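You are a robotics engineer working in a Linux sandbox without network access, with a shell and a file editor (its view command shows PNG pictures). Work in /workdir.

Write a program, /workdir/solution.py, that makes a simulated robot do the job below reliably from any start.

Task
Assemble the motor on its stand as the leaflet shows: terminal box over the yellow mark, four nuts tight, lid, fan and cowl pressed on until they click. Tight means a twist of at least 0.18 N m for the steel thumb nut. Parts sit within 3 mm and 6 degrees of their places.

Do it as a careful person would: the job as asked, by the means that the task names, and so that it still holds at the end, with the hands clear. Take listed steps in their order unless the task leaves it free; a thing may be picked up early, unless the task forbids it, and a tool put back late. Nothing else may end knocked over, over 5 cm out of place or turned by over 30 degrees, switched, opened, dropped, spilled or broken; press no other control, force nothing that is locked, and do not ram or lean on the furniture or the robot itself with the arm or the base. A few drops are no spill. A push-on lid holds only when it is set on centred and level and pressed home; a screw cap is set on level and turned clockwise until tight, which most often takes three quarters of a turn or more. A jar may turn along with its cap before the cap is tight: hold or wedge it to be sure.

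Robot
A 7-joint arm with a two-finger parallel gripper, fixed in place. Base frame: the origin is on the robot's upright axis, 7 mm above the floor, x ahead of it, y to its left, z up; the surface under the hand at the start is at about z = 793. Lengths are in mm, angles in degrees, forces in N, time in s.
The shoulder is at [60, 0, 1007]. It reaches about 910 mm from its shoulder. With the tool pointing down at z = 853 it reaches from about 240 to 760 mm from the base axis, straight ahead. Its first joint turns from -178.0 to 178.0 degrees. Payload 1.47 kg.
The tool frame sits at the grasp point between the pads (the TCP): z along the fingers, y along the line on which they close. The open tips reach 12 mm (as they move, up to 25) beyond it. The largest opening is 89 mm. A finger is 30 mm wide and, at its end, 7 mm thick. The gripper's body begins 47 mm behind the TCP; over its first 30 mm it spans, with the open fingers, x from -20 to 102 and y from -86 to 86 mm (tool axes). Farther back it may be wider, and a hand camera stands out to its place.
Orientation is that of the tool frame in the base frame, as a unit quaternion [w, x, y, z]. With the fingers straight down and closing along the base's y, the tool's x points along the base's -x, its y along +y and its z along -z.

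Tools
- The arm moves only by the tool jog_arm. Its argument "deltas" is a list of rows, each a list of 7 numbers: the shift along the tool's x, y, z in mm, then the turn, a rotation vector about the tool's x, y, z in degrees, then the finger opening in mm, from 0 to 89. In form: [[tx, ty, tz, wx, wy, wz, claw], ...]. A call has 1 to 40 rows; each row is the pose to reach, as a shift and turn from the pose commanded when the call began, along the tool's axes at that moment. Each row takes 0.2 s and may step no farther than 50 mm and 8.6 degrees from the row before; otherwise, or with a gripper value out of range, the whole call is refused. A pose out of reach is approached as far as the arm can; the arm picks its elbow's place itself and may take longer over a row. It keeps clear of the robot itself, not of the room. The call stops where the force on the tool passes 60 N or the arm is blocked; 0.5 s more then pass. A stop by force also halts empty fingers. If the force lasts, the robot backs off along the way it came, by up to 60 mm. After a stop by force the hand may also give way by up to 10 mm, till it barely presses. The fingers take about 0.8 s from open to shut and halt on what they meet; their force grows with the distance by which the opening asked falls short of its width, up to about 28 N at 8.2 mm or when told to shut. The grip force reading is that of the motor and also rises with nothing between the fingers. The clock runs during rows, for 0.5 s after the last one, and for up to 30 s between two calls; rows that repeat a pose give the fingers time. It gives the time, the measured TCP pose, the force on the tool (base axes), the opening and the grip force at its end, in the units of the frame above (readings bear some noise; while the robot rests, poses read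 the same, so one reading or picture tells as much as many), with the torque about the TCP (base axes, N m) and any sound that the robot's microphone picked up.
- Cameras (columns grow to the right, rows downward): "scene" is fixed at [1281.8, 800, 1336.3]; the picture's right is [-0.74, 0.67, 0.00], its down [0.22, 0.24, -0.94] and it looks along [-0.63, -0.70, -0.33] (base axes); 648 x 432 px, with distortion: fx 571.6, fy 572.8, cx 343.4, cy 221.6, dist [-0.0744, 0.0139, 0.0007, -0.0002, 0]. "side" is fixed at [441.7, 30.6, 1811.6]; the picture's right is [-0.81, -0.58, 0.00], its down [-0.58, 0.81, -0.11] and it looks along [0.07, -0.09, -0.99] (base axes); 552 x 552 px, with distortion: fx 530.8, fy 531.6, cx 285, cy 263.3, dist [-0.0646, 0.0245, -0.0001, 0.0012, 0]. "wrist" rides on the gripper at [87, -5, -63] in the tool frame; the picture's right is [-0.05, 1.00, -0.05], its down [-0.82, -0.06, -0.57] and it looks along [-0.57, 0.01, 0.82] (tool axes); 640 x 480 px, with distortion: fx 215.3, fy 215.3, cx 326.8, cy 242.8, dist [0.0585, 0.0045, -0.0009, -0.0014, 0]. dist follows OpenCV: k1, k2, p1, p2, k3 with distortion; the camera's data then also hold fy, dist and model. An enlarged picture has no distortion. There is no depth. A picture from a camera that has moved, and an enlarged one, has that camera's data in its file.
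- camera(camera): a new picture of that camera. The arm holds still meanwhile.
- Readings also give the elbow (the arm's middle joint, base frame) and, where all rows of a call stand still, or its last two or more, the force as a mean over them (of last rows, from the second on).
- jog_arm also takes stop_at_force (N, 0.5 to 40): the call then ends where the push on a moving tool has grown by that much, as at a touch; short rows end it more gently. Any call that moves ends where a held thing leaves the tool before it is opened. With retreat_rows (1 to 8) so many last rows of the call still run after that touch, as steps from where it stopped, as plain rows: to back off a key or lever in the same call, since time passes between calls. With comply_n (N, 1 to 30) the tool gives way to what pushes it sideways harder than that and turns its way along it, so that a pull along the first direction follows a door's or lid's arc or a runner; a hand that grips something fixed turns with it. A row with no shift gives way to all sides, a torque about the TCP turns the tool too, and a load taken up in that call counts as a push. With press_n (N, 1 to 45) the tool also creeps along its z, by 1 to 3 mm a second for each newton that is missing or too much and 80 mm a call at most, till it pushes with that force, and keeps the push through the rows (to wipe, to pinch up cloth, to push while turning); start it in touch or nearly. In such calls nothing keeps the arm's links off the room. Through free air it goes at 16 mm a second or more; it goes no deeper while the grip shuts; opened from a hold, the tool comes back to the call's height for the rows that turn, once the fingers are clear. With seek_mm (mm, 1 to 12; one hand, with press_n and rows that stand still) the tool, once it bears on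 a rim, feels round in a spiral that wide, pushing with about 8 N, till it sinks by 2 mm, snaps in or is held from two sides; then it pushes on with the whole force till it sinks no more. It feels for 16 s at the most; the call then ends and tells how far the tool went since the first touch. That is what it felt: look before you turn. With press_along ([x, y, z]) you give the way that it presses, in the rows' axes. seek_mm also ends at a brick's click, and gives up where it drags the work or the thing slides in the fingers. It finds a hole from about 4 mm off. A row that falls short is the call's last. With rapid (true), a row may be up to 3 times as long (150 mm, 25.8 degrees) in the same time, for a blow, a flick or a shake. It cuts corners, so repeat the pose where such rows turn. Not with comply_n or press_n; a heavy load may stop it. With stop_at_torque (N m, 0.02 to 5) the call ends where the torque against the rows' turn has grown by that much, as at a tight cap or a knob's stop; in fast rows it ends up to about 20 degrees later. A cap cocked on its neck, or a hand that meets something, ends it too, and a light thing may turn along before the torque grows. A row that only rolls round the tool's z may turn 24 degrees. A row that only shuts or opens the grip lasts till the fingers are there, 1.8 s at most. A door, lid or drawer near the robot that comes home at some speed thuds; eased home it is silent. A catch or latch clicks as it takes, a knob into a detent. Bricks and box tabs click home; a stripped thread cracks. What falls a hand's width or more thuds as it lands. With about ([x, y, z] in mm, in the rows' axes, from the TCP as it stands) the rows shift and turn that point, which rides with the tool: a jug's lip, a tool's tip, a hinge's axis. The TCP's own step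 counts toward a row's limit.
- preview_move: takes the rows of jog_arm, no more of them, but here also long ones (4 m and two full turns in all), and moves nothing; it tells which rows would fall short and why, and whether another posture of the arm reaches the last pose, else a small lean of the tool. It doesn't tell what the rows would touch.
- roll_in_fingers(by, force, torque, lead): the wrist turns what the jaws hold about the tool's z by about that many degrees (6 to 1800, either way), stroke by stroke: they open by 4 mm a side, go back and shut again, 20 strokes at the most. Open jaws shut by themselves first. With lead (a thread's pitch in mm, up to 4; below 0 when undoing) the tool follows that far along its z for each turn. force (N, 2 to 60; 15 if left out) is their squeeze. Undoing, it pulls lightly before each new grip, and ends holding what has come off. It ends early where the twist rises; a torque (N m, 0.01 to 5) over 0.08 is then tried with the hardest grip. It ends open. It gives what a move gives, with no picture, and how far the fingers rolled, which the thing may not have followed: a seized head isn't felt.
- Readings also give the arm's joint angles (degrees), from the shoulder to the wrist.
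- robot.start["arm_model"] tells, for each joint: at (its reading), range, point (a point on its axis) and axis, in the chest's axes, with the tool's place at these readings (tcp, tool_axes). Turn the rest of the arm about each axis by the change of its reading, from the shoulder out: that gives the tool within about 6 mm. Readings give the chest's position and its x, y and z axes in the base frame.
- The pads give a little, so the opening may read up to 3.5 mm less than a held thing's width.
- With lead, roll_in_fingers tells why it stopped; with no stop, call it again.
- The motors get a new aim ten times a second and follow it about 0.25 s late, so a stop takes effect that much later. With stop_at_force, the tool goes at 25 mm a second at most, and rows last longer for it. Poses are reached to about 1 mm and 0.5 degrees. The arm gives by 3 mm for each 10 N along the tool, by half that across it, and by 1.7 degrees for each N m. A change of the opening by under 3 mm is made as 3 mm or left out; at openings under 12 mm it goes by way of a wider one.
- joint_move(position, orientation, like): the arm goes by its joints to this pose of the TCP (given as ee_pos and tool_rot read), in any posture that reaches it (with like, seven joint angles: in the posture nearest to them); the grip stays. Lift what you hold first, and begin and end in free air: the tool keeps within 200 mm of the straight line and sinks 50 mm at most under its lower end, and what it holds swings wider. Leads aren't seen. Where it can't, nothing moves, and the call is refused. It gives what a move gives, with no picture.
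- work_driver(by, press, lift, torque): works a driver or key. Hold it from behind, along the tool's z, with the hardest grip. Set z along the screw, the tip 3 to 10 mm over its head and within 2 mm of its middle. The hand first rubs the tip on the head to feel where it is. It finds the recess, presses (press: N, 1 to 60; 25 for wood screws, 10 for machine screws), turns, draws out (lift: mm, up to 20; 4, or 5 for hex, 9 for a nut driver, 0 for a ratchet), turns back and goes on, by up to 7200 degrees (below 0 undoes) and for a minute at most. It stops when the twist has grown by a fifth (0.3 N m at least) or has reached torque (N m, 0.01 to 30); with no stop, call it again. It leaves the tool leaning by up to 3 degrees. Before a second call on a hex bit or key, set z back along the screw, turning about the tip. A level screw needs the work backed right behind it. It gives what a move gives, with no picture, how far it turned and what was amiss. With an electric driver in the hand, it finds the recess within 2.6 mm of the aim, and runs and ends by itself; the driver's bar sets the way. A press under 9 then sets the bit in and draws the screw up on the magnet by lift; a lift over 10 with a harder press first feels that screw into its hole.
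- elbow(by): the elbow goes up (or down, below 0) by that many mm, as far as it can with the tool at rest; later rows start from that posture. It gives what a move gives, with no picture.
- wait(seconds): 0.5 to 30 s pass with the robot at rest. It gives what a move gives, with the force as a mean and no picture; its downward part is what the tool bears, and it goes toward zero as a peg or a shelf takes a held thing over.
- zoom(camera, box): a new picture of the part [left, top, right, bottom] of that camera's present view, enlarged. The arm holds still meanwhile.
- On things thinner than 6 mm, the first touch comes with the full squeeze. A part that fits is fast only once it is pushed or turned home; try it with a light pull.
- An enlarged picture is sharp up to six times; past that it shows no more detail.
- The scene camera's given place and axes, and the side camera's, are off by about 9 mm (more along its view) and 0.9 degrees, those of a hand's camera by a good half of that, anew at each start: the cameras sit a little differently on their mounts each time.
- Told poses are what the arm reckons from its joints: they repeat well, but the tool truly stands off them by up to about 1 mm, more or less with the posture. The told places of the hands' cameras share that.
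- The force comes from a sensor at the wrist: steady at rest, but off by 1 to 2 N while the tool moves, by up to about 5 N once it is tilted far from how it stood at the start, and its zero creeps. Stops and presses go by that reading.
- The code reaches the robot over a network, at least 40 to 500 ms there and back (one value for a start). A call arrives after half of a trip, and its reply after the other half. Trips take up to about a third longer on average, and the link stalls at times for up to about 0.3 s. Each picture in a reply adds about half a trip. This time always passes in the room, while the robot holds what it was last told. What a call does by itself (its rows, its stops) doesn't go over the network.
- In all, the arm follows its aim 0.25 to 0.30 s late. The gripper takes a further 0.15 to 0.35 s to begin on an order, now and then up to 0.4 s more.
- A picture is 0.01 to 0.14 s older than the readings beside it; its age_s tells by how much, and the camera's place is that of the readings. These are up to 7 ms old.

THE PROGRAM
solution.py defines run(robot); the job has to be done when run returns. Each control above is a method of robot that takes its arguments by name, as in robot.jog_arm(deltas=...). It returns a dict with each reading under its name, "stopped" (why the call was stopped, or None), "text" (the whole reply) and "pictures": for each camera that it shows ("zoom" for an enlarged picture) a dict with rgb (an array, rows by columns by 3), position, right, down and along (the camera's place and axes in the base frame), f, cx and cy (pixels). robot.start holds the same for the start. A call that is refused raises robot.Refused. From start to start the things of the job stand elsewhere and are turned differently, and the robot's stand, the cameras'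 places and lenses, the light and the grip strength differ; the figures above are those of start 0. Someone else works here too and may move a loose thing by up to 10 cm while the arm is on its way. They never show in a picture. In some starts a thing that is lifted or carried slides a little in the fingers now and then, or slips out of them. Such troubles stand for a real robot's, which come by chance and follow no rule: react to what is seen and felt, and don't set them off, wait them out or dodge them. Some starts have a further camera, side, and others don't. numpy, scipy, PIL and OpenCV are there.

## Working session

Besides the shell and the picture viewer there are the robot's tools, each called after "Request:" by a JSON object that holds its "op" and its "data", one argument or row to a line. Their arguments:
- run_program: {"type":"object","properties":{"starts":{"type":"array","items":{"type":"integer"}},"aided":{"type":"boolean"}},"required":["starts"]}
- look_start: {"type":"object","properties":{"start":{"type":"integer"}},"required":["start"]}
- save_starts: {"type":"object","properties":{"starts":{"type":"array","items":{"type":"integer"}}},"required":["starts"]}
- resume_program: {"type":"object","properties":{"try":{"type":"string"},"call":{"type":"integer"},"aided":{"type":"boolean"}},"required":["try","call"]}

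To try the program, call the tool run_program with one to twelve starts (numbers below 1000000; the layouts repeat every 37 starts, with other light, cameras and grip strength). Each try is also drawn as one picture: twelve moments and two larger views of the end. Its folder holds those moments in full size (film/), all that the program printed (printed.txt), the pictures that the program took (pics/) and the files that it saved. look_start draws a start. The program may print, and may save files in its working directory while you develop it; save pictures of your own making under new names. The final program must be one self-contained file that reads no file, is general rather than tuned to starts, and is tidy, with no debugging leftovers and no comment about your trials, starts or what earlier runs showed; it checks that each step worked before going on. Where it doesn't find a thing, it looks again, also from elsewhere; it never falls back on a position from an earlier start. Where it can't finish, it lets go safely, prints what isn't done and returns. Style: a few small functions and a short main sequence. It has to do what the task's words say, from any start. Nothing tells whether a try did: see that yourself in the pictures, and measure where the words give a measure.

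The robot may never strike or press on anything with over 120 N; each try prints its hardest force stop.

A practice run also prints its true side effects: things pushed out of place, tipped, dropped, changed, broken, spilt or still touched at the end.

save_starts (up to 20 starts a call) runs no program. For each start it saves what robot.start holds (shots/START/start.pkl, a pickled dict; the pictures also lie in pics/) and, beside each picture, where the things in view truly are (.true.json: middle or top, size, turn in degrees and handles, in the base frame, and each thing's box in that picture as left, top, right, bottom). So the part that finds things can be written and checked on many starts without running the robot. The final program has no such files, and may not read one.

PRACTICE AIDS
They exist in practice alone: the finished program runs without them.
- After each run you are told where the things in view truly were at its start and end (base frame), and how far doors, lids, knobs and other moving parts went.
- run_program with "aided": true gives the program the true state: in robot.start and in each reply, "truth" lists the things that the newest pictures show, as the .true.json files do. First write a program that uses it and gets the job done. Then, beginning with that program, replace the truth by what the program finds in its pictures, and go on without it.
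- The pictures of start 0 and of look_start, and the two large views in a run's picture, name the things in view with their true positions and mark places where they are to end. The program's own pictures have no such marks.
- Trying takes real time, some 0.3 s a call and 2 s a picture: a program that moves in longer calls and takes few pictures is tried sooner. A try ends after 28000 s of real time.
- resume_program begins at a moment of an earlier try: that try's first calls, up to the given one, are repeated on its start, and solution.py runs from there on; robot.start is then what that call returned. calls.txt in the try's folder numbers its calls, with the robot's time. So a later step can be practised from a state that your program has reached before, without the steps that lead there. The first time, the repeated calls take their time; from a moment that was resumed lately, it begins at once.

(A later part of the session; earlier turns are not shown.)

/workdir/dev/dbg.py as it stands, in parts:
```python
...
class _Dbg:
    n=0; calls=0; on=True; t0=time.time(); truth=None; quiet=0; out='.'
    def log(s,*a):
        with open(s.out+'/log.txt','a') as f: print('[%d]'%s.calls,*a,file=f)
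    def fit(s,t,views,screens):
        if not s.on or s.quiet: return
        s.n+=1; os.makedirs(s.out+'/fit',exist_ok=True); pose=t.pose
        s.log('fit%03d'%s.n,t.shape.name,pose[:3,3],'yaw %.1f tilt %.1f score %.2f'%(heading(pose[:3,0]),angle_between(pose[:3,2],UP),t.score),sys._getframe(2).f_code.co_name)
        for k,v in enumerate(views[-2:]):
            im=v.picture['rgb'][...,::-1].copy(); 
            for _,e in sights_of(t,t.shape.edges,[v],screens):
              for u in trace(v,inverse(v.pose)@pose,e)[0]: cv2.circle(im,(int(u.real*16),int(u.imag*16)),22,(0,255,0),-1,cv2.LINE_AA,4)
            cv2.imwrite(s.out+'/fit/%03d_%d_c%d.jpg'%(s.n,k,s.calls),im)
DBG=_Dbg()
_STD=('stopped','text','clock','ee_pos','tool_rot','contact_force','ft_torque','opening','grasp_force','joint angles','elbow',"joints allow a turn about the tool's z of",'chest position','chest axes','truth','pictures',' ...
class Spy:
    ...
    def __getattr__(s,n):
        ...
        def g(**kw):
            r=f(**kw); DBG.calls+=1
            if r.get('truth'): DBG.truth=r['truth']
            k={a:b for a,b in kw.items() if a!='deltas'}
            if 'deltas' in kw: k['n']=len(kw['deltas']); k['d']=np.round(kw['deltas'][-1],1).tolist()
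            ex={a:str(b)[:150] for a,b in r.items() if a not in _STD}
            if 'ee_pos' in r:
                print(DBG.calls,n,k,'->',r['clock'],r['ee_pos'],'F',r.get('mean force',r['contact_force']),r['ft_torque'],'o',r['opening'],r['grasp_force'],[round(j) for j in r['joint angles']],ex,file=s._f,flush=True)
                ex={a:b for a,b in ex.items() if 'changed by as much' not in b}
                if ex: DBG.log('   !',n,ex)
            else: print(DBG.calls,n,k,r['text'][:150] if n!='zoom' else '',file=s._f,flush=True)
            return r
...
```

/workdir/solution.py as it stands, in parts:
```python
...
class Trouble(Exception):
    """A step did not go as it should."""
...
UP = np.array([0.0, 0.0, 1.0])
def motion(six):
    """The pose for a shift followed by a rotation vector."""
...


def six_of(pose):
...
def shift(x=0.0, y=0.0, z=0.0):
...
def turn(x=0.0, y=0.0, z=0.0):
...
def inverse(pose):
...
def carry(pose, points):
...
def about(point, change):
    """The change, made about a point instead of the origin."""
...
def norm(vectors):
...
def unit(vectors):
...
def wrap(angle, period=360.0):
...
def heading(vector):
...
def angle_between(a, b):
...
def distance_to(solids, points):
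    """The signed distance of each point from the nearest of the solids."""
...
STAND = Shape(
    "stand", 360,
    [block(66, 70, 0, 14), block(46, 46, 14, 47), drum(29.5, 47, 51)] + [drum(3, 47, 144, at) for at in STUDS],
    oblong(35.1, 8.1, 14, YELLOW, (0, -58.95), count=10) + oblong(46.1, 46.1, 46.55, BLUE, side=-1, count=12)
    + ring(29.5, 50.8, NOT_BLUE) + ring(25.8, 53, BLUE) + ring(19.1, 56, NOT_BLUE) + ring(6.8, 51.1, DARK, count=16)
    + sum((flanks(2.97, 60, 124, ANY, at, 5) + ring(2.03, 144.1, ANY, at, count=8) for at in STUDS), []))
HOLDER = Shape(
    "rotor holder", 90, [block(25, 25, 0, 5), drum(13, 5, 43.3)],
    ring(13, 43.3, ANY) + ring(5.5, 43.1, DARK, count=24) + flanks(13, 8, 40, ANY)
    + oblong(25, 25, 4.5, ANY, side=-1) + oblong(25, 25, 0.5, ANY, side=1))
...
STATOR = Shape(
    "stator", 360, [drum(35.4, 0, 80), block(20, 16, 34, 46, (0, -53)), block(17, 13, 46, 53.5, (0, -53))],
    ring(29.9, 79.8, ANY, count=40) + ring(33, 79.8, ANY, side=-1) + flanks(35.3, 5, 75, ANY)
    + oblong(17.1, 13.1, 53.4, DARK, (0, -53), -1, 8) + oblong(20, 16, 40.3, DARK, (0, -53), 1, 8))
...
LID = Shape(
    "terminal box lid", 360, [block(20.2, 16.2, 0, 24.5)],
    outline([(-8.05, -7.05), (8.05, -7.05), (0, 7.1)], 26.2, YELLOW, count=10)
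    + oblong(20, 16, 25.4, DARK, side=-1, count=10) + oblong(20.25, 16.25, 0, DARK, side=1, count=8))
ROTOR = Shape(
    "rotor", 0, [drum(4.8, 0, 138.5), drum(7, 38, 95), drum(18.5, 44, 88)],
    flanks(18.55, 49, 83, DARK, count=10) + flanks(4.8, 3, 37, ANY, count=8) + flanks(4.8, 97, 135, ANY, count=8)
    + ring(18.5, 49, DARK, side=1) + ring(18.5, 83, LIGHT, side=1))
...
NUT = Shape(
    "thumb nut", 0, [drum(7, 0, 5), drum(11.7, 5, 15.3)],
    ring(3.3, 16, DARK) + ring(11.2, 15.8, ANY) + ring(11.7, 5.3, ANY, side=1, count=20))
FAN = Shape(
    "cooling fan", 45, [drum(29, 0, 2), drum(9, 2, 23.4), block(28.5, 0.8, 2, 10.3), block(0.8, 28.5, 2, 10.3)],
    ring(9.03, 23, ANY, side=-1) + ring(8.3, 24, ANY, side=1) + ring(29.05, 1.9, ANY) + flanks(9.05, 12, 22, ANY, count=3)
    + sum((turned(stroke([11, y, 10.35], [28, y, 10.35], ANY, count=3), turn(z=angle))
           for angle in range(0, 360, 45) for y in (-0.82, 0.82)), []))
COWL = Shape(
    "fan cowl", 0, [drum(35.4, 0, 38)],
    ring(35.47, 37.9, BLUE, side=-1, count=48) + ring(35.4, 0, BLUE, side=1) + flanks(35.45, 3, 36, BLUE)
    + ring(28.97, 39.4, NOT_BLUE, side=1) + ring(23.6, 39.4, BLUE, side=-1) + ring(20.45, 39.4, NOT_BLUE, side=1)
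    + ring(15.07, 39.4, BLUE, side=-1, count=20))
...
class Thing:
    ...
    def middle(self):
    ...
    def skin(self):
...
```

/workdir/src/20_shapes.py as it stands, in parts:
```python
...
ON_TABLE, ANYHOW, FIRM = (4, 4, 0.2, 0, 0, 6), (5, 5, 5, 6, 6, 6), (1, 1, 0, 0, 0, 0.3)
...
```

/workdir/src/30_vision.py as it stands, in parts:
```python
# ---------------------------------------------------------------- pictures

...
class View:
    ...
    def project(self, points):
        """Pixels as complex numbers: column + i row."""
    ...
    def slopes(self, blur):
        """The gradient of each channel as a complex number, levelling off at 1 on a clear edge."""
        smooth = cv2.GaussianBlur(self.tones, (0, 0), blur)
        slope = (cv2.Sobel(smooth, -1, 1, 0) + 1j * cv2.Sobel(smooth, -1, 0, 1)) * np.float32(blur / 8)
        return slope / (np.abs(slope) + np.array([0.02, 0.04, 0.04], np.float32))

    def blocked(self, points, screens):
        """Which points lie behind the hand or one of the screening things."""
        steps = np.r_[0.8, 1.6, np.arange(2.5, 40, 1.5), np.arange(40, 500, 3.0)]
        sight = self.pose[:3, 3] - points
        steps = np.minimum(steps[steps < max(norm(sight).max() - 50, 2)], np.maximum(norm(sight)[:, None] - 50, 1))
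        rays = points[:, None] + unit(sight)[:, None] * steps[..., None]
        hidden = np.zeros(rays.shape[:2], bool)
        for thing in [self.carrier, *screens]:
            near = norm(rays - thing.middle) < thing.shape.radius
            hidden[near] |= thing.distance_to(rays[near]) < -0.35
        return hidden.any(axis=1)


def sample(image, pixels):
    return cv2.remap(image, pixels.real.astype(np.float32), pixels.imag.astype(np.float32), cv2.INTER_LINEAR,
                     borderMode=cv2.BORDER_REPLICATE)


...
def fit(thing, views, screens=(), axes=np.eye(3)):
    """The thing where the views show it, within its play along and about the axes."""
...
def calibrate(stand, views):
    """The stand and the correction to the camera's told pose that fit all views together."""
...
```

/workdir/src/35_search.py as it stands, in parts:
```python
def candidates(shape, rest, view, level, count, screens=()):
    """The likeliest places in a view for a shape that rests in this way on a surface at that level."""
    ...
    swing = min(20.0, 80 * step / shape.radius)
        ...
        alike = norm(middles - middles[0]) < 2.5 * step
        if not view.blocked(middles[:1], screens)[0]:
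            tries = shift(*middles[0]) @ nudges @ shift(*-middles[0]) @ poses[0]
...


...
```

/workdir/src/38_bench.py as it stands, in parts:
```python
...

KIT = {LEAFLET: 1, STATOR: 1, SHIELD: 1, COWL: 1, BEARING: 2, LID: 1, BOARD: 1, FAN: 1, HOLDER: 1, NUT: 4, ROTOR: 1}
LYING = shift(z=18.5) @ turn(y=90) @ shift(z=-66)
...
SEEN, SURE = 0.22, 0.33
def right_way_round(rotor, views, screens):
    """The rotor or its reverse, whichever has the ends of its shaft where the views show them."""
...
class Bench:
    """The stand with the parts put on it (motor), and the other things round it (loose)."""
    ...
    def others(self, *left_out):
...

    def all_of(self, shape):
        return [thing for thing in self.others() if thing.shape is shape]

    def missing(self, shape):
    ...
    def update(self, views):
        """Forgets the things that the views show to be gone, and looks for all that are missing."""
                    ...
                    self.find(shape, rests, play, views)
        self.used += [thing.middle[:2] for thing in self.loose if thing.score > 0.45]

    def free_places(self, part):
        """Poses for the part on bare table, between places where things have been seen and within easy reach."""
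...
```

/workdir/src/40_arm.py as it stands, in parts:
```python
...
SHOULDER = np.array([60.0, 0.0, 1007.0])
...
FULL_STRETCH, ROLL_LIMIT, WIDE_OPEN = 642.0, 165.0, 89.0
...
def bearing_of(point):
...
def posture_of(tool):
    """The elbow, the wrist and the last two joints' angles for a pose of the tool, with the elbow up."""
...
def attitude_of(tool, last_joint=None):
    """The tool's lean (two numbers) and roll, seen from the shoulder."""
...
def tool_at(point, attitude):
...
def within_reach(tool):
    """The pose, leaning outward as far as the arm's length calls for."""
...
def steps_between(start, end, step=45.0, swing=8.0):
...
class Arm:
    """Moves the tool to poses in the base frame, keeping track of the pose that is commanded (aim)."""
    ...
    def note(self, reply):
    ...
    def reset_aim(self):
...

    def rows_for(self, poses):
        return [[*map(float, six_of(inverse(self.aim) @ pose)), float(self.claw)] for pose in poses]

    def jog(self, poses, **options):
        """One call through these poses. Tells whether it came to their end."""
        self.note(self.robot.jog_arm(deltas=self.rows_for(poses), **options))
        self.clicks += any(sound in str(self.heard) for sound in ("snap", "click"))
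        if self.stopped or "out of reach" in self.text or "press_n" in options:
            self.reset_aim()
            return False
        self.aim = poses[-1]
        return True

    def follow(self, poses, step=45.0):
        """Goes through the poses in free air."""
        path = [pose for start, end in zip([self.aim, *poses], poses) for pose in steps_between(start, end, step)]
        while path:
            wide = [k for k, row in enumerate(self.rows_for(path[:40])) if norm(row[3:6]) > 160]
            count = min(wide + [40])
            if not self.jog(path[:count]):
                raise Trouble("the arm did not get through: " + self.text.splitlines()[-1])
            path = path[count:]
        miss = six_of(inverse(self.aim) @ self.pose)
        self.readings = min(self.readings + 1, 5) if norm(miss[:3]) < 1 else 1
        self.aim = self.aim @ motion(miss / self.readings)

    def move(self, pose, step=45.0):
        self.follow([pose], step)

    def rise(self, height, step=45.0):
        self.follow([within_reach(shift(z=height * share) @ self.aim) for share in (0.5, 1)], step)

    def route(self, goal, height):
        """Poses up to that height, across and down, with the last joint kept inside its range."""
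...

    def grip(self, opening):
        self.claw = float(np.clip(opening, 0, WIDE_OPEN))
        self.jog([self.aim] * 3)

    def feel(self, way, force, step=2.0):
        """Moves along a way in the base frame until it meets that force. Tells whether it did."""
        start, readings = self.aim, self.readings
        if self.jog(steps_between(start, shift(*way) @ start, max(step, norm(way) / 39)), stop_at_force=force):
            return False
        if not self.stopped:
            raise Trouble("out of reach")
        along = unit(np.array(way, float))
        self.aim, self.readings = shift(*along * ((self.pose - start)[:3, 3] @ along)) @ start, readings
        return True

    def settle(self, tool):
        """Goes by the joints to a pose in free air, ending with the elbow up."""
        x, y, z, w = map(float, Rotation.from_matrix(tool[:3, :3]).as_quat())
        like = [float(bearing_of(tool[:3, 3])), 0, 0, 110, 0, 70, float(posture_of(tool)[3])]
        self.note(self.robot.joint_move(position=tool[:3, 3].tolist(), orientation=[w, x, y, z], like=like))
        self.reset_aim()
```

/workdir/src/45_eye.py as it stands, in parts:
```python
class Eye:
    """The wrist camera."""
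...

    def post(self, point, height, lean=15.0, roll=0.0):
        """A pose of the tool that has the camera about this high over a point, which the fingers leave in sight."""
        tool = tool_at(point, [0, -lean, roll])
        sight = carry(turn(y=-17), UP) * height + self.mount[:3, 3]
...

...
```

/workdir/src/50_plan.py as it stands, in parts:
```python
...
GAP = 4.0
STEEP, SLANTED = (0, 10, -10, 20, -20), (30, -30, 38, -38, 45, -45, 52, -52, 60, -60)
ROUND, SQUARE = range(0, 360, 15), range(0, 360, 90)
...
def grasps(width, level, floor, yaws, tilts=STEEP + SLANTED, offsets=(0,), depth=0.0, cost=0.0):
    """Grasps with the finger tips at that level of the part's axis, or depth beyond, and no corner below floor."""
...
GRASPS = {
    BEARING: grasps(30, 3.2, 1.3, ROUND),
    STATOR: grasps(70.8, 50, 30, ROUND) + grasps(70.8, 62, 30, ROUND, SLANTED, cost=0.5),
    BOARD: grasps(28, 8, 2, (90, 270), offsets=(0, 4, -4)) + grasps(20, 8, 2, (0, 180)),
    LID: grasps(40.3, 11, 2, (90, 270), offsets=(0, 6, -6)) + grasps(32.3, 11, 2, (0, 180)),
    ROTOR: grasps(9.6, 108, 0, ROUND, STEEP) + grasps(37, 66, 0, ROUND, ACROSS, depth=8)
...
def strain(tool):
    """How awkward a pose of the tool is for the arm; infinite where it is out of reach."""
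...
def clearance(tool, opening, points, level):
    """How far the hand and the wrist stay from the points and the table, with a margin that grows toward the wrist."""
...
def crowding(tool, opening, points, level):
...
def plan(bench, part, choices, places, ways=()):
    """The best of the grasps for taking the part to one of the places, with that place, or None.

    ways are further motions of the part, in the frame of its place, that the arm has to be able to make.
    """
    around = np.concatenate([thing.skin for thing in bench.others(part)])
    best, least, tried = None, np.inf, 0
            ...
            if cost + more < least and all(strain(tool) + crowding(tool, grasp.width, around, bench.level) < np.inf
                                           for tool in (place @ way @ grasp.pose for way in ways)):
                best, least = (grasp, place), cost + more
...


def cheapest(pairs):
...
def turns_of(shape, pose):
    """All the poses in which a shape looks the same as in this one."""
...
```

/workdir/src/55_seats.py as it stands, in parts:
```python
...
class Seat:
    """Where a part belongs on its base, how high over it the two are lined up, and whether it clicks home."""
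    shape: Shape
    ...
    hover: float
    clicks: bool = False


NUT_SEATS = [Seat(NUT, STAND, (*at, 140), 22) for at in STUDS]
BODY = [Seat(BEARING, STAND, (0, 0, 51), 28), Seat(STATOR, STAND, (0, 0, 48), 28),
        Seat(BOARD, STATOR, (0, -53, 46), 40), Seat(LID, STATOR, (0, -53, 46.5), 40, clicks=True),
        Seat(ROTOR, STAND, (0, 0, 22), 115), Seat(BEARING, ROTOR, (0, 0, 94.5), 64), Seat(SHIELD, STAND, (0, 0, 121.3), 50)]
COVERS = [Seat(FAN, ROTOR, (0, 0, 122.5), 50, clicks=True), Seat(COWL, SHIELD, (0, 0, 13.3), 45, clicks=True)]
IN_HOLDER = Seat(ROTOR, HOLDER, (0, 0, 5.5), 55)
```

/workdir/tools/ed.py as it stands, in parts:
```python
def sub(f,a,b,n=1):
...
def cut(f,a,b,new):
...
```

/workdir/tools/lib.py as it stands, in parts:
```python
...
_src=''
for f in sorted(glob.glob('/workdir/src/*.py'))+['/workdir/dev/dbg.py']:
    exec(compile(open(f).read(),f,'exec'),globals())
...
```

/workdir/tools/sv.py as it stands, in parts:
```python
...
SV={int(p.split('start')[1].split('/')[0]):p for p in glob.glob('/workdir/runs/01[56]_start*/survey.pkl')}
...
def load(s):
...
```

```bash
cd /workdir && python3 - <<'E'
exec(open('/workdir/tools/ed.py').read())
f='src/30_vision.py'
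sub(f,'return slope / (np.abs(slope) + np.array([0.02, 0.04, 0.04], np.float32))','return slope / (np.abs(slope) + np.float32(0.02))')
cut(f,'    def blocked(','def sample(','''    def redness_at(self, point):
        return sample(self.tones, self.project([[point]]))[0, 0, 1] - np.median(self.tones[::8, ::8, 1])

    def hides(self, points, screens):
        return hidden_from(self.pose[:3, 3], points, [self.carrier, *screens])


def hidden_from(lens, points, screens):
    """Which points lie behind one of the screening things."""
    steps = np.r_[0.8, 1.6, np.arange(2.5, 40, 1.5), np.arange(40, 500, 3.0)]
    lengths = np.maximum(norm(lens - points) - 50, 1)
    steps = np.minimum(steps[steps < lengths.max()], lengths[:, None])
    rays = points[:, None] + unit(lens - points)[:, None] * steps[..., None]
    hidden = np.zeros(rays.shape[:2], bool)
    for thing in screens:
        near = norm(rays - thing.middle) < thing.shape.radius
        if near.any():
            hidden[near] |= thing.distance_to(rays[near]) < -0.35
    return hidden.any(axis=1)


''')
sub(f,'view.blocked(','view.hides(',0); sub('src/35_search.py','view.blocked(','view.hides(',0)
sub('src/35_search.py','        if not view.hides(middles[:1], screens)[0]:','        if not view.hides(middles[:1], screens)[0] and (shape is not NUT or view.redness_at(middles[0] + 7) < 0.15):')
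sub('src/38_bench.py','HOLDER: 1, NUT: 4, ROTOR: 1}','HOLDER: 1, ROTOR: 1, NUT: 4}')
f='src/40_arm.py'
cut(f,'    def rows_for(','    def move(','''    def rows_for(self, poses):
        return [[*six_of(inverse(self.aim) @ pose), self.claw] for pose in poses]

    def send(self, rows, **options):
        """One call through these rows. Tells whether it came to their end."""
        self.note(self.robot.jog_arm(deltas=np.array(rows, float).tolist(), **options))
        self.clicks += any(sound in str(self.heard) for sound in ("snap", "click"))
        if self.stopped or "out of reach" in self.text or "press_n" in options:
            self.reset_aim()
            if "left the tool" in self.text:
                raise Trouble("a part slipped out of the fingers")
            return False
        self.aim = self.aim @ motion(rows[-1][:6])
        return True

    def follow(self, poses, step=45.0):
        """Goes through the poses in free air."""
        path = [pose for start, end in zip([self.aim, *poses], poses) for pose in steps_between(start, end, step)]
        path += path[-1:]
        while path:
            rows = self.rows_for(path[:40])
            count = min([k for k, row in enumerate(rows) if norm(row[3:6]) > 160] + [40])
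            if not self.send(rows[:count]):
                raise Trouble("the arm did not get through")
            path = path[count:]
        miss = six_of(inverse(self.aim) @ self.pose)
        self.readings = min(self.readings + 1, 5) if norm(miss[:3]) < 1 else 1
        self.aim = self.aim @ motion(miss / self.readings)

''')
cut(f,'    def grip(','    def settle(','''    def grip(self, opening):
        self.claw = float(np.clip(opening, 0, WIDE_OPEN))
        self.send(self.rows_for([self.aim] * 3))

    def feel(self, goal, force):
        """Moves straight toward a pose until it meets that force. Tells whether it did."""
        start, way = self.aim, six_of(inverse(self.aim) @ goal)
        if self.send(self.rows_for(steps_between(start, goal, max(2.0, norm(way[:3]) / 39))), stop_at_force=force):
            return False
        if not self.stopped:
            raise Trouble("a pose is out of reach")
        self.aim = start @ motion(way * (carry(inverse(start), self.pose[:3, 3]) @ way[:3]) / norm(way[:3]) ** 2)
        return True

    def push_down(self, force, rows, **options):
        down = -self.aim[2, :3]
        self.send(self.rows_for([self.aim] * rows), press_n=force, press_along=down.tolist(), **options)

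    def helix(self, centre, angle, pitch=0.0):
        """Rows that turn the tool about the upright through a point, following a thread of that pitch."""
        axis, rows = self.aim[2, :3], []
        upright = axis[2] < -0.9997
        axis, pivot = (-UP, np.zeros(3)) if upright else (axis, carry(inverse(self.aim), centre))
        for part in np.linspace(0, angle, int(abs(angle) / (23 if upright else 8.4)) + 2)[1:]:
            moved = pivot - carry(turn(*axis * part), pivot) + axis * pitch * part / 360
            rows.append([*moved, *axis * part, self.claw])
        return rows

''')
sub('src/45_eye.py','def post(self, point, height, lean=15.0, roll=0.0):','def post(self, point, height, lean=15.0, aside=0.0):')
sub('src/45_eye.py','[0, -lean, roll]','[aside, -lean, 0]')
sub('src/50_plan.py','place @ way @ grasp.pose for way in ways','about(place[:3, 3], way) @ place @ grasp.pose for way in ways')
sub('src/50_plan.py','motions of the part, in the frame of its place, that','motions of the part about its place that')
sub('src/50_plan.py','around = np.concatenate([thing.skin for thing in bench.others(part)])','around = bench.skin(part)')
sub('src/38_bench.py','    def all_of(','''    def skin(self, *left_out):
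        return np.concatenate([thing.skin for thing in self.others(*left_out)])

    def all_of(''')
E
cat > src/60_handler.py <<'E'
# ---------------------------------------------------------------- looking round

class Scout:
    """Gets the hand about without touching anything, and keeps the knowledge of the bench up to date."""

    def __init__(self, robot):
        self.robot, self.arm = robot, Arm(robot)
        self.eye = Eye(robot, self.arm)
        self.bench, self.load, self.surveys = None, None, 0

    def carried(self, tool):
        """The load, which is kept in the tool's frame, for that pose of the tool."""
        return [replace(self.load, pose=tool @ self.load.pose)] if self.load else []

    def is_clear(self, tool, points):
        opening = max(self.arm.claw, self.arm.opening)
        gaps = [other.distance_to(load.skin[::3]).min() for load in self.carried(tool) for other in self.bench.others()
                if norm(other.middle - load.middle) < other.shape.radius + load.shape.radius + 15]
        gaps += [load.skin[:, 2].min() - self.bench.level for load in self.carried(tool)]
        return min(gaps, default=99) > 14 and clearance(tool, opening, points, self.bench.level + 15) > 10

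    def go(self, goal):
        """Goes to a pose, no higher than it takes to pass over everything."""
        if abs(self.arm.joints[2]) > 25 and not self.load and goal[2, 3] > self.bench.level + 190:
            self.arm.rise(max(1, self.bench.level + 300 - self.arm.aim[2, 3]))
            self.arm.settle(self.arm.aim)
        points, heights, route = self.bench.skin()[::2], [], self.arm.route(goal)
        for tool in route:
            lifts = np.arange(0, 400, 15.0)
            heights.append(next((lift for lift in lifts if self.is_clear(within_reach(shift(z=lift) @ tool), points)), 400))
        heights = np.max([heights[:1] + heights[:-1], heights, heights[1:] + heights[-1:]], axis=0)
        heights[0] = max(heights[0], self.arm.aim[2, 3] - route[0][2, 3])
        heights[-1] = max(heights[-1], goal[2, 3] - route[-1][2, 3])
        heights = np.minimum(np.maximum.accumulate(heights), np.maximum.accumulate(heights[::-1])[::-1])
        corners = [self.arm.aim, *(shift(z=height) @ tool for height, tool in zip(heights, route)), goal]
        self.arm.follow([within_reach(pose) for leg in zip(corners, corners[1:]) for pose in steps_between(*leg, 42, 7)])

    def see(self, thing, *left_out, centre=None, radius=None):
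        """The thing as a close picture from here shows it."""
        view = self.eye.view(thing.middle if centre is None else centre, radius or thing.shape.radius + 10)
        return fit(thing, [view], self.bench.others(*left_out) + self.carried(self.arm.pose))

    def look(self, point, height, radius, aside=0):
        """Goes to where the camera has a free sight of a point, and takes a picture."""
        def drawback(post):
            blind = hidden_from(carry(post, self.eye.mount[:3, 3]), point[None], screens)[0]
            return 2 * (strain(post) == np.inf or not self.is_clear(post, points)) + blind

        self.arm.claw, points = WIDE_OPEN, self.bench.skin()
        screens = [thing for thing in self.bench.others() if norm(thing.middle - point) > 10]
        posts = [self.eye.post(point, height + more, lean, aside + side)
                 for more, side, lean in product((0, 70), (0, -20, 20), (15, 30, 0))]
        self.go(next((post for post in posts if not drawback(post)), None) if not all(map(drawback, posts))
                else min(posts, key=drawback))
        return self.eye.view(point, radius)

    def spot_stand(self):
        """Looks for the stand from high up, first where the scene camera is aimed."""
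        scene = self.robot.start["pictures"]["scene"]
        gaze = scene["position"] + np.array(scene["along"]) * (900 - scene["position"][2]) / scene["along"][2]
        self.arm.claw = WIDE_OPEN
        self.arm.rise(max(1, TABLE + 375 - self.arm.pose[2, 3]))
        for aside in (0, 25, -25, 50, -50, 80, -80):
            centre = SHOULDER * [1, 1, 0] + carry(turn(z=bearing_of(gaze) + aside), [550, 0, TABLE])
            self.arm.settle(self.eye.post(centre, 470, 20))
            view = self.eye.view(centre, 260)
            for hunch in candidates(STAND, np.eye(4), view, TABLE, 1):
                stand = fit(replace(hunch, play=(5, 5, 12, 0, 0, 4)), [view])
                if stand.score > SURE:
                    return stand, view
        raise Trouble("the stand is not to be seen")

    def get_bearings(self):
        """Finds the stand, sets the camera right by looking at it from all sides, and surveys the bench."""
        stand, view = self.spot_stand()
        self.bench, views = Bench(stand), [view]
        for attitude, offset in (([0, -30, 0], (-10, 0, -260)), ([0, 0, 0], (-60, 110, -200)), ([0, 0, 90], (0, 0, -195)),
                                 ([0, 0, 0], (-60, -110, -200)), ([0, 0, -90], (0, 0, -195))):
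            self.go(within_reach(tool_at(stand.pose[:3, 3], attitude) @ shift(*offset)))
            views.append(self.eye.view(stand.middle + 8 * UP, 85))
        stand, self.eye.correction = calibrate(stand, views)
        if stand.score < SURE:
            raise Trouble("the stand could not be measured")
        self.bench = Bench(stand)
        self.survey(views[:1])

    def survey(self, views=()):
        """Looks over all of the bench, each time from other places."""
        stand = self.bench.motor[0].pose[:3, 3]
        frame = shift(*stand) @ turn(z=bearing_of(stand) + (0, 20, -20)[self.surveys % 3])
        aside, spread = (0, 18, -18)[self.surveys % 3], 1 + 0.2 * (self.surveys % 2)
        self.surveys += 1
        self.arm.rise(max(1, self.bench.level + 340 - self.arm.aim[2, 3]))
        spots = ((0, 0), (-220, 0), (-220, -250), (0, -250), (200, -250), (200, 0), (200, 250), (0, 250), (-220, 250))
        self.bench.update([*views] + [self.look(carry(frame, [x, y * spread, 0]), 420, 160, aside) for x, y in spots])

    def locate(self, shape, near):
        """A loose thing of that shape, freshly seen: one at the point near, or else the one with the most room."""
        def merit(thing):
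            room = min(other.distance_to(thing.middle) for other in self.bench.others(thing))
            return min(room, 40) + 100 * thing.score + 200 * (norm(thing.middle - near) < 30)

        surveys = self.surveys
        while self.surveys < surveys + 3 or shape in [thing.shape for thing in self.bench.loose]:
            known = [thing for thing in self.bench.loose if thing.shape is shape]
            found = self.revisit(max(known, key=merit)) if known else self.survey()
            if found:
                return found
        raise Trouble(f"no {shape.name} is to be seen")

    def revisit(self, thing):
        """Looks at a thing and what is round it. Gives the thing if it is still there."""
        self.bench.update([self.look(thing.middle, 300, 140)])
        found = [other for other in self.bench.loose if other.shape is thing.shape and norm(other.middle - thing.middle) < 20]
        self.bench.loose = [other for other in self.bench.loose if other not in found[:1]]
        if not found or found[0] is thing:
            return None
        thing, screens = found[0], self.bench.others()
        if thing.shape is ROTOR or thing.play != ON_TABLE:
            views = [self.look(thing.middle, 240, thing.shape.radius + 12, aside) for aside in (-20, 20)]
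            thing = fit(thing, views, screens)
            if thing.shape is ROTOR:
                thing = fit(right_way_round(thing, views, screens), views, screens)
        self.bench.loose += [thing] * (thing.score > SEEN)
        return thing if thing.score > SEEN else None


# ---------------------------------------------------------------- handling parts

SLIDING = (4, 0.3, 4, 0.3, 6, 0.3)


class Handler(Scout):
    """Picks parts up and puts them down."""

    width, as_gripped = 0.0, None

    def reach_for(self, part, grasp):
        """Brings the open fingers over a part, with a last look at it. Gives the tool's pose for the grasp."""
        self.arm.claw, back = grasp.width and grasp.width + 2 * GAP, shift(z=-48)
        self.go(within_reach(part.pose @ grasp.pose @ back))
        seen = self.see(replace(part, play=ON_TABLE), part)
        if seen.score < SEEN or norm(seen.middle - part.middle) > 6:
            raise Trouble(f"the {part.shape.name} has been moved")
        part.pose = seen.pose
        self.arm.move(within_reach(part.pose @ grasp.pose @ back))
        return part.pose @ grasp.pose

    def take(self, part, grasp):
        if self.arm.feel(self.reach_for(part, grasp), 7):
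            raise Trouble(f"something is in the way of the {part.shape.name}")
        self.arm.grip(0)
        if abs(self.arm.opening - grasp.width) > 3.5:
            raise Trouble(f"the fingers missed the {part.shape.name}")
        view, screens = self.eye.view(part.middle, part.shape.radius + 6), self.bench.others(part)
        gripped = fit(replace(part, play=(1.5, 1.5, 0, 0, 0, 3)), [view], screens)
        to_tool = inverse(self.arm.pose)
        self.as_gripped = to_tool @ fit(replace(gripped, play=SLIDING), [view], screens, self.arm.pose[:3, :3]).pose
        self.load, self.width = replace(gripped, pose=to_tool @ gripped.pose), self.arm.opening
        DBG.log('took', part.shape.name, 'opening', self.width, 'off', six_of(self.load.pose @ grasp.pose))  #DBG
        self.bench.loose.remove(part)

    def pick_up(self, part, grasp):
        self.take(part, grasp)
        self.arm.rise(22, 8)

    def holds(self):
        return self.load is not None and self.arm.opening > self.width - 5

    def check_load(self):
        """Looks whether the load has slid in the fingers, and takes account of that."""
        name, tool = self.load.shape.name, self.arm.pose
        expected = Thing(self.load.shape, tool @ self.as_gripped, SLIDING)
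        seen = fit(expected, [self.eye.view(expected.middle, expected.shape.radius + 6)], self.bench.others(), tool[:3, :3])
        DBG.log('slid', six_of(inverse(expected.pose) @ seen.pose), 'opening', self.arm.opening)  #DBG
        if not self.holds() or seen.score < SEEN:
            raise Trouble(f"the {name} has slipped")
        if norm(seen.skin - expected.skin).max() > 1.2:
            self.load.pose = inverse(tool) @ seen.pose @ inverse(self.as_gripped) @ self.load.pose
            self.as_gripped = inverse(tool) @ seen.pose

    def tool_for(self, place, height=0.0):
        return shift(z=height) @ place @ inverse(self.load.pose)

    def release(self, place, play):
        """Lets the load go, expecting it to end in that place, and draws the fingers back."""
        part, self.load = Thing(self.load.shape, place, play, 1.0), None
        self.bench.loose.append(part)
        self.draw_back()
        return part

    def draw_back(self):
        if self.arm.claw < self.arm.opening - 2:
            self.arm.grip(self.arm.opening + 2 * GAP)
        self.arm.move(within_reach(self.arm.aim @ shift(z=-55)), 15)

    def set_down(self, place):
        self.go(within_reach(self.tool_for(place, 25)))
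        self.check_load()
        self.arm.move(within_reach(self.tool_for(place, 15)))
        self.arm.feel(self.tool_for(place, -3), 3)
        return self.release(place, ON_TABLE)

    def move_aside(self, part):
        """Moves a part to where it can be gripped better, or else a neighbour that hems it in."""
        for thing in sorted(self.bench.loose, key=lambda other: other.distance_to(part.skin).min() - 99 * (other is part)):
            if thing.shape in GRASPS and thing.distance_to(part.skin).min() < 70:
                choice = plan(self.bench, thing, GRASPS[thing.shape], self.bench.free_places(thing))
                DBG.plan('aside', thing, choice)  #DBG
                if choice:
                    self.pick_up(thing, choice[0])
                    return self.set_down(choice[1])
        raise Trouble(f"the {part.shape.name} cannot be gripped")

    def recover(self):
        """After a mishap: puts down what is still in the fingers, and gets clear."""
        if self.holds() and not self.arm.feel(within_reach(shift(z=30) @ self.arm.aim), 20):
            places = self.bench.free_places(self.carried(self.arm.pose)[0])
            points = self.bench.skin()
            choices = cheapest((strain(self.tool_for(place))
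                                + crowding(self.tool_for(place), self.width + 2 * GAP, points, self.bench.level - 2), place)
                               for place in places)
            if choices:
                self.go(within_reach(self.tool_for(choices[0][1], 40)))
                self.arm.feel(self.tool_for(choices[0][1], -3), 3)
        if self.load:
            self.release(self.carried(self.arm.pose)[0].pose, ANYHOW)
        else:
            self.draw_back()
E
cat > src/70_job.py <<'E'
TIGHT, PITCH = 0.27, 1.0
SEATED, STROKES = (1.5, 1.5, 1.5, 2, 2, 2), (turn(z=60), turn(z=-60))
THUMBS = {LID: grasps(0, 28, 28, (90, 270), STEEP, (1, -1)), FAN: grasps(0, 26, 26, ROUND, STEEP),
          COWL: grasps(0, 42, 42, ROUND, STEEP)}


class Fitter(Handler):
    """Builds the motor."""

    def pose_of(self, seat):
        base = self.bench.all_of(seat.base)[0].pose
        return shift(*carry(base, seat.at)) @ turn(z=heading(base[:3, 0]))

    def sits(self, part, seat):
        miss = inverse(self.pose_of(seat)) @ part.pose
        yaw = wrap(heading(miss[:3, 0]), part.shape.period or 1e-3)
        DBG.log('sits?', part.shape.name, miss[:3, 3], 'tilt %.1f yaw %.1f score %.2f' % (angle_between(miss[:3, 2], UP), yaw, part.score))  #DBG
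        return part.score > SEEN and norm(miss[:3, 3]) < 3.2 and angle_between(miss[:3, 2], UP) < 4.5 and abs(yaw) < 3.5

    def plan_for(self, part, seat):
        choices = [grasp for grasp in GRASPS[part.shape] if grasp.tilt in STEEP or seat is IN_HOLDER]
        ways = [shift(z=seat.hover), *STROKES * (part.shape is NUT)]
        choice = plan(self.bench, part, choices, turns_of(part.shape, self.pose_of(seat)), ways)
        DBG.plan('seat on ' + seat.base.name, part, choice)  #DBG
        return choice

    def fetch(self, part, seat):
        """Picks a part up so that it can go on its seat, by way of another place if need be. Gives its pose there."""
        for _ in range(5):
            choice = self.plan_for(part, seat)
            if choice:
                self.pick_up(part, choice[0])
                return choice[1]
            if part.shape is ROTOR and seat is not IN_HOLDER:
                self.stand_rotor_up(part)
            else:
                self.move_aside(part)
            part = self.locate(part.shape, self.bench.loose[-1].middle)
        raise Trouble(f"the {part.shape.name} cannot be gripped as it has to be")

    def line_up(self, seat, place):
        """Brings the load over its seat, going by pictures of both. Gives the pose it is to end in."""
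        base, spin = self.bench.all_of(seat.base)[0], inverse(self.pose_of(seat)) @ place
        self.go(within_reach(self.tool_for(place, seat.hover)))
        self.check_load()
        seen = self.see(replace(base, play=FIRM if base.shape is not STATOR else (1, 1, 0, 0, 0, 2)), base)
        DBG.log('base moved', six_of(inverse(base.pose) @ seen.pose))  #DBG
        if seen.score > SEEN:
            base.pose = seen.pose
        place = self.pose_of(seat) @ spin
        self.arm.move(within_reach(self.tool_for(place, seat.hover)))
        return place

    def insert(self, seat, place):
        """Lowers the load onto its seat, feeling round for it where it catches on a rim."""
        def gap():
            return (self.arm.pose @ self.load.pose)[2, 3] - place[2, 3]

        for _ in range(3):
            place = self.line_up(seat, place)
            self.arm.feel(self.tool_for(place, -2.5), 5)
            DBG.log('gap %.1f' % gap(), self.arm.force)  #DBG
            if gap() > seat.slack:
                self.arm.push_down(8, 3, seek_mm=3)
                DBG.log('sought, gap %.1f' % gap(), self.arm.force, six_of(inverse(place) @ self.arm.pose @ self.load.pose))  #DBG
            if gap() < seat.slack:
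                return place
        raise Trouble(f"the {seat.shape.name} does not go onto its seat")

    def put_on(self, part, seat):
        """Puts a loose part on its seat unless it is there already, and makes sure of it."""
        if not self.sits(part, seat):
            part = self.release(self.insert(seat, self.fetch(part, seat)), SEATED)
            seen = self.see(part, part)
            if not self.sits(seen, seat):
                part = seen = self.revisit(part)
            if not seen or not self.sits(seen, seat):
                raise Trouble(f"the {seat.shape.name} is not on its seat")
        return part

    def stand_rotor_up(self, rotor):
        if self.bench.missing(HOLDER):
            self.move_aside(rotor)
            self.survey()
            raise Trouble("the rotor holder was not to be seen")
        self.put_on(rotor, IN_HOLDER)

    def clear_stand(self):
        """A rotor that leans on something might topple or be in the way, so it goes into its holder early."""
        for rotor in self.bench.all_of(ROTOR):
            if abs(rotor.pose[2, 2]) > 0.15:
                self.stand_rotor_up(self.locate(ROTOR, rotor.middle))

    def install(self, seat):
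        clicks = self.arm.clicks
        part = self.put_on(self.locate(seat.shape, carry(self.pose_of(seat), seat.shape.middle)), seat)
        if seat.shape in THUMBS:
            self.press_home(part, clicks)
        self.bench.loose.remove(part)
        self.bench.motor.append(part)

    def press_home(self, part, clicks):
        """Presses on a part with the shut fingers, harder each time, until it clicks."""
        choice = plan(self.bench, part, THUMBS[part.shape], [part.pose])
        if not choice:
            raise Trouble(f"the {part.shape.name} is out of reach")
        self.arm.feel(shift(z=-8) @ self.reach_for(part, choice[0]), 4)
        for force in (20, 32, 45, 45):
            if force == 20 or self.arm.clicks == clicks:
                self.arm.push_down(force, 8, comply_n=2)
                DBG.log('pressed', force, self.arm.force, self.arm.pose[2, 3] - self.bench.level, self.arm.heard)  #DBG
        self.draw_back()
        if self.arm.clicks == clicks:
            raise Trouble(f"the {part.shape.name} does not click")

    def room_to_turn(self, stud, way):
        angles = way * np.arange(8, 329, 8)
        return next((angle - 8 * way for angle in angles if strain(about(stud, turn(z=angle)) @ self.arm.aim) == np.inf),
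                    angles[-1])

    def screw(self, stud, angle):
        """Turns the gripped nut clockwise, stroke by stroke. Tells whether it became snug before that angle."""
        arm = self.arm
        while angle > 0:
            if self.room_to_turn(stud, -1) > -min(angle + 30, 100):
                arm.grip(arm.opening + 2 * GAP)
                arm.send(arm.helix(stud, self.room_to_turn(stud, 1)))
                arm.grip(0)
            if abs(arm.opening - 23.7) > 3:
                raise Trouble("the nut is not between the fingers")
            stroke = min(angle, max(8, -self.room_to_turn(stud, -1) - 16))
            if not arm.send(arm.helix(stud, -stroke, PITCH), stop_at_torque=0.08):
                return True
            angle -= stroke
        return False

    def run_nut_on(self, seat):
        """Starts a nut on its stud and runs it down to just above the shield."""
        stud = self.pose_of(seat)[:3, 3]
        place = self.insert(seat, self.fetch(self.locate(NUT, stud), seat))
        stud = self.carried(self.arm.aim)[0].middle
        self.arm.send(self.arm.helix(stud, self.room_to_turn(stud, 1)))
        self.arm.move(shift(z=-0.8) @ self.arm.aim)
        self.screw(stud, 300)
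        threaded = self.arm.aim
        if not self.arm.feel(shift(z=5) @ threaded, 5):
            raise Trouble("the nut did not catch the thread")
        self.arm.move(shift(z=0.5) @ threaded)
        nut, self.load = Thing(NUT, shift(z=-5) @ place), None
        self.bench.motor.append(nut)
        snug = self.screw(stud, 1500)
        DBG.log('run down', snug, self.arm.pose[2, 3] - threaded[2, 3], self.arm.force, self.arm.torque)  #DBG
        self.draw_back()

    def tighten(self, nut):
        """Turns a nut until it takes the twist that counts as tight. Gives the angle that it took."""
        choice = plan(self.bench, nut, [grasp for grasp in GRASPS[NUT] if grasp.tilt in STEEP], [nut.pose], STROKES)
        if not choice or self.arm.feel(self.reach_for(nut, choice[0]), 7):
            raise Trouble("a nut cannot be gripped")
        arm, stud, zero, twists = self.arm, nut.middle, self.arm.torque[2], []
        arm.grip(0)
        while len(twists) < 45:
            if len(twists) % 9 == 3 and max(twists[-3:]) < 0.05:
                self.screw(stud, 720)
            arm.send(arm.helix(stud, -2.5, PITCH))
            twists.append(arm.torque[2] - zero)
            if twists[-1] > TIGHT or len(twists) > 5 and min(twists[-5:]) > 0.2:
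                DBG.log('twists', np.array(twists), arm.force)  #DBG
                self.draw_back()
                return len(twists)
        DBG.log('twists', np.array(twists), arm.force)  #DBG
        raise Trouble("a nut does not get tight")

    def tighten_nuts(self):
        """Goes round the nuts crosswise until none of them gives any more."""
        for _ in range(4):
            if max(self.tighten(nut) for nut in self.bench.all_of(NUT)) <= 3:
                return

    def persist(self, step, *arguments):
        for tries_left in range(5, -1, -1):
            try:
                DBG.step(step.__name__, arguments)  #DBG
                return step(*arguments)
            except (Trouble, self.robot.Refused) as trouble:
                DBG.trouble(trouble, self)  #DBG
                self.recover()
                if not tries_left:
                    raise


def run(robot):
    robot = Spy(robot)  #DBG
    fitter = Fitter(robot)
    steps = [("finding the parts", fitter.get_bearings), ("clearing the stand", fitter.clear_stand)]
    steps += [(seat.shape.name, fitter.install, seat) for seat in BODY]
    steps += [(seat.shape.name, fitter.run_nut_on, seat) for seat in NUT_SEATS]
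    steps += [("tightening the nuts", fitter.tighten_nuts)]
    steps += [(seat.shape.name, fitter.install, seat) for seat in COVERS]
    steps = DBG.select(fitter, steps)  #DBG
    for done, (_, *step) in enumerate(steps):
        try:
            fitter.persist(*step)
            DBG.save(fitter)  #DBG
        except (Trouble, robot.Refused) as trouble:
            print(f"Stopped because {trouble}. Not done:", ", ".join(name for name, *_ in steps[done:]))
            break
    fitter.arm.rise(80)
    DBG.end(fitter)  #DBG
E
python3 - <<'E'
exec(open('/workdir/tools/ed.py').read())
cut('src/40_arm.py','    def route(','    def grip(','''    def route(self, goal):
        """Poses across to the goal at the level of the lower end, with the last joint kept inside its range."""
        level = min(self.aim[2, 3], goal[2, 3])
        first = np.r_[self.aim[:2, 3], level, attitude_of(self.aim, self.joints[6])]
        last = np.r_[goal[:2, 3], level, attitude_of(goal)]
        count = int(max(norm((last - first)[:3]) / 36, norm((last - first)[3:]) / 6.2)) + 2
        return [tool_at(step[:3], step[3:]) for step in np.linspace(first, last, count)]

''')
f='src/55_seats.py'
sub(f,'''how high over it the two are lined up, and whether it clicks home.''','''how high over it the two are lined up, and how far it may drop in.''')
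sub(f,'    clicks: bool = False','    slack: float = 2.0')
sub(f,', clicks=True','',0)
sub(f,'(0, 0, 51), 28)','(0, 0, 51), 28, 3.4)')
cut('dev/dbg.py','DBG=_Dbg()','_STD=','''    def plan(s,what,part,choice):
        if not choice: return s.log('PLAN',what,part.shape.name,'none')
        g,p=choice; f=lambda T:'r%d att %s bend %d'%(norm((T[:3,3]-SHOULDER)[:2]),attitude_of(T).round(),posture_of(T)[2])
        s.log('PLAN',what,part.shape.name,'w',g.width,'tilt',g.tilt,'cost %.1f'%s.cost,f(part.pose@g.pose),'->',f(p@g.pose))
    def step(s,n,a): s.log('STEP',s.k,n,[x.shape.name for x in a],'sim %d real %d'%(s.clock,time.time()-s.t0))
    def trouble(s,t,f):
        import traceback
        m='TROUBLE step %d call %d: %s <%s>'%(s.k,s.calls,str(t)[:200],' '.join(x.name for x in traceback.extract_tb(t.__traceback__)[1:])); s.log(m,f.arm.text[-200:] if f.arm.stopped else ''); print(m[:150]); s.troubles+=1
        if s.troubles>=MAXT: s.end(f); raise SystemExit
    def select(s,f,steps):
        if RESUME:
            d=pickle.load(open(RESUME,'rb')); SH={x.name:x for x in [*KIT,STAND]}; T=lambda L:[Thing(SH[n],*r) for n,*r in L]
            f.bench=Bench(T(d['motor'])[0]); f.bench.motor,f.bench.loose,f.bench.used,f.eye.correction,f.arm.claw,s.k=T(d['motor']),T(d['loose']),d['used'],d['c'],d['claw'],d['k']; f.surveys=1
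        return steps[s.k:LAST]
    def save(s,f):
        s.k+=1; T=lambda L:[(t.shape.name,t.pose,t.play,t.score) for t in L]
        pickle.dump(dict(motor=T(f.bench.motor),loose=T(f.bench.loose),used=f.bench.used,c=f.eye.correction,claw=f.arm.claw,k=s.k),open('st%02d_c%d.pkl'%(s.k,s.calls),'wb'))
    def end(s,f): print('steps',s.k,'sim %d real %d'%(s.clock,time.time()-s.t0)); s.log('END')
DBG=_Dbg()
''')
sub('dev/dbg.py',"n=0; calls=0;","n=0; k=0; clock=0; troubles=0; calls=0;")
sub('dev/dbg.py',"            if 'ee_pos' in r:\n","            if 'ee_pos' in r:\n                DBG.clock=r['clock']\n")
sub('dev/dbg.py',"if not s.on or s.quiet: return","if not s.on or s.quiet or sys._getframe(2).f_code.co_name in('<genexpr>','update'): return")
sub('src/38_bench.py',"        self.used += [","        DBG.log('bench', ' '.join('%s %.2f' % (t.shape.name.split()[-1], t.score) for t in self.loose), 'missing', [s.name for s in KIT if self.missing(s)])  #DBG\n        self.used += [")
E
cat > tools/build.sh <<'E'
#!/bin/bash
# usage: build.sh [LAST] [RESUME] [MAXT]
cd /workdir; { for f in src/*.py dev/dbg.py; do cat $f; echo; echo; done; echo "LAST=${1:-99}; RESUME='$2'; MAXT=${3:-8}"; } > solution.py; python3 -m py_compile solution.py
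E
cat > tools/plan1.py <<'E'
exec(open('/workdir/tools/sv.py').read())
import multiprocessing as mp
SH={s.name:s for s in [*KIT,STAND]}
def job(s):
    B=[Thing(SH[n],P) for n,P in pickle.load(open('/workdir/tmp/bench%d.pkl'%s,'rb'))]
    f=Fitter.__new__(Fitter); b=f.bench=Bench(B[0]); b.loose=B[1:]; b.used=[t.middle[:2] for t in B]; out='%2d '%s; t0=time.time()
    if any(b.missing(x) for x in KIT): return out+'incomplete'
    r=b.all_of(ROTOR)[0]
    for seat in [IN_HOLDER]*int(abs(r.pose[2,2])>.15)+BODY[:4]+[IN_HOLDER]+BODY[4:]+NUT_SEATS+COVERS:
        p=[t for t in b.loose if t.shape is seat.shape][0]; out+=p.shape.name.split()[-1][:3]+' '
        c=f.plan_for(p,seat)
        if not c:
            c=plan(b,p,GRASPS[p.shape],b.free_places(p))
            if not c: out+='STUCK '
            else: out+='(%d)'%c[0].tilt; p.pose=c[1]; c=f.plan_for(p,seat)
        out+='%d/%.0f '%(c[0].tilt,DBG.cost) if c else 'NONE '
        p.pose=f.pose_of(seat)
        if p.shape in THUMBS and not plan(b,p,THUMBS[p.shape],[p.pose]): out+='NOPRESS '
        if seat is not IN_HOLDER: b.loose.remove(p); b.motor.append(p)
        if p.shape is NUT:
            p.pose=shift(z=-5)@p.pose
            if not plan(b,p,[g for g in GRASPS[NUT] if g.tilt in STEEP],[p.pose],STROKES): out+='NOTIGHT '
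    return out+'%.0fs'%(time.time()-t0)
if __name__=='__main__':
    for o in mp.Pool(2).imap(job,[int(a) for a in sys.argv[1:]] or sorted(SV)): print(o,flush=True)
E
time OMP_NUM_THREADS=1 python3 tools/plan1.py
```

```text
 3 bea 0/1 sta (-30)0/0 boa 0/5 lid 0/2 rot STUCK NONE rot 0/0 bea (-30)0/3 shi 0/1 nut -10/2 nut 0/0 nut 0/0 nut 0/0 fan 0/0 cow 0/0 13s
 6 bea 0/1 sta 20/11 boa 0/6 lid 0/2 rot -75/16 rot 0/0 bea 0/3 shi 0/1 nut 0/0 nut 0/1 nut 0/0 nut 0/0 fan 0/0 cow 0/0 9s
 7 bea 0/1 sta -20/11 boa 0/5 lid 0/2 rot -55/13 rot -10/2 bea 0/3 shi 0/1 nut -20/5 nut 0/0 nut -20/5 nut -10/2 fan 0/0 cow 0/0 14s
 8 bea 0/1 sta -20/12 boa 0/5 lid STUCK NONE rot -55/13 rot 0/0 bea 0/3 shi 0/1 nut 0/0 nut 0/0 nut -10/2 nut 0/0 fan 0/0 cow 0/0 14s
14 bea 0/1 sta 0/0 boa 0/5 lid 0/1 rot STUCK NONE rot 0/0 bea -10/8 shi 0/1 nut 0/0 nut 0/0 nut 0/0 nut 0/0 fan 0/0 cow 0/0 10s
16 incomplete
17 bea 0/1 sta (-20)0/1 boa 0/5 lid 0/1 rot 65/25 rot 0/0 bea 0/3 shi 0/1 nut 0/0 nut 0/0 nut 0/0 nut 0/0 fan 0/0 cow 0/0 9s
21 bea 0/1 sta -20/11 boa 0/5 lid 0/2 rot -75/16 rot 0/0 bea 0/2 shi 0/1 nut 0/0 nut 0/0 nut 0/0 nut 0/0 fan 0/0 cow 0/0 8s
22 bea 0/1 sta (-30)0/0 boa (-30)0/5 lid 0/2 rot -75/15 rot 0/0 bea (-20)0/3 shi 0/1 nut 0/0 nut 0/0 nut -10/2 nut 0/0 fan 0/0 cow 0/0 9s
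25 bea 0/1 sta 0/1 boa 0/5 lid 0/2 rot 45/13 rot 0/0 bea 0/2 shi 0/1 nut 0/0 nut 0/0 nut 0/0 nut 0/0 fan 0/0 cow 0/0 7s
27 bea 0/1 sta 0/0 boa 0/5 lid 0/3 rot (85)75/25 rot 0/0 bea 0/3 shi 0/1 nut 0/0 nut 0/0 nut 0/0 nut 0/0 fan 0/0 cow 0/0 9s
29 rot (75)75/25 bea 0/1 sta -20/11 boa -10/9 lid 0/2 rot 0/0 rot 0/0 bea 0/3 shi 0/1 nut (-30)0/0 nut -10/2 nut 0/0 nut 0/0 fan 0/0 cow 0/0 11s
30 bea 0/1 sta 0/2 boa 0/6 lid 0/3 rot 55/13 rot 0/0 bea 0/2 shi 0/1 nut 0/0 nut 0/0 nut 0/0 nut 0/0 fan 0/0 cow 0/0 7s
31 incomplete
32 bea 0/1 sta 0/1 boa 0/5 lid -10/3 rot (85)-65/13 rot 0/0 bea 0/3 shi 0/1 nut 0/0 nut 0/0 nut 0/0 nut 0/0 fan 0/0 cow 0/0 9s
35 bea 0/1 sta 0/0 boa 0/5 lid 0/2 rot 75/39 rot 0/0 bea 0/3 shi 0/1 nut 10/4 nut 0/0 nut 0/0 nut 0/0 fan 0/0 cow 0/0 10s
real	1m10.971s
user	1m44.078s
sys	0m7.295s
```

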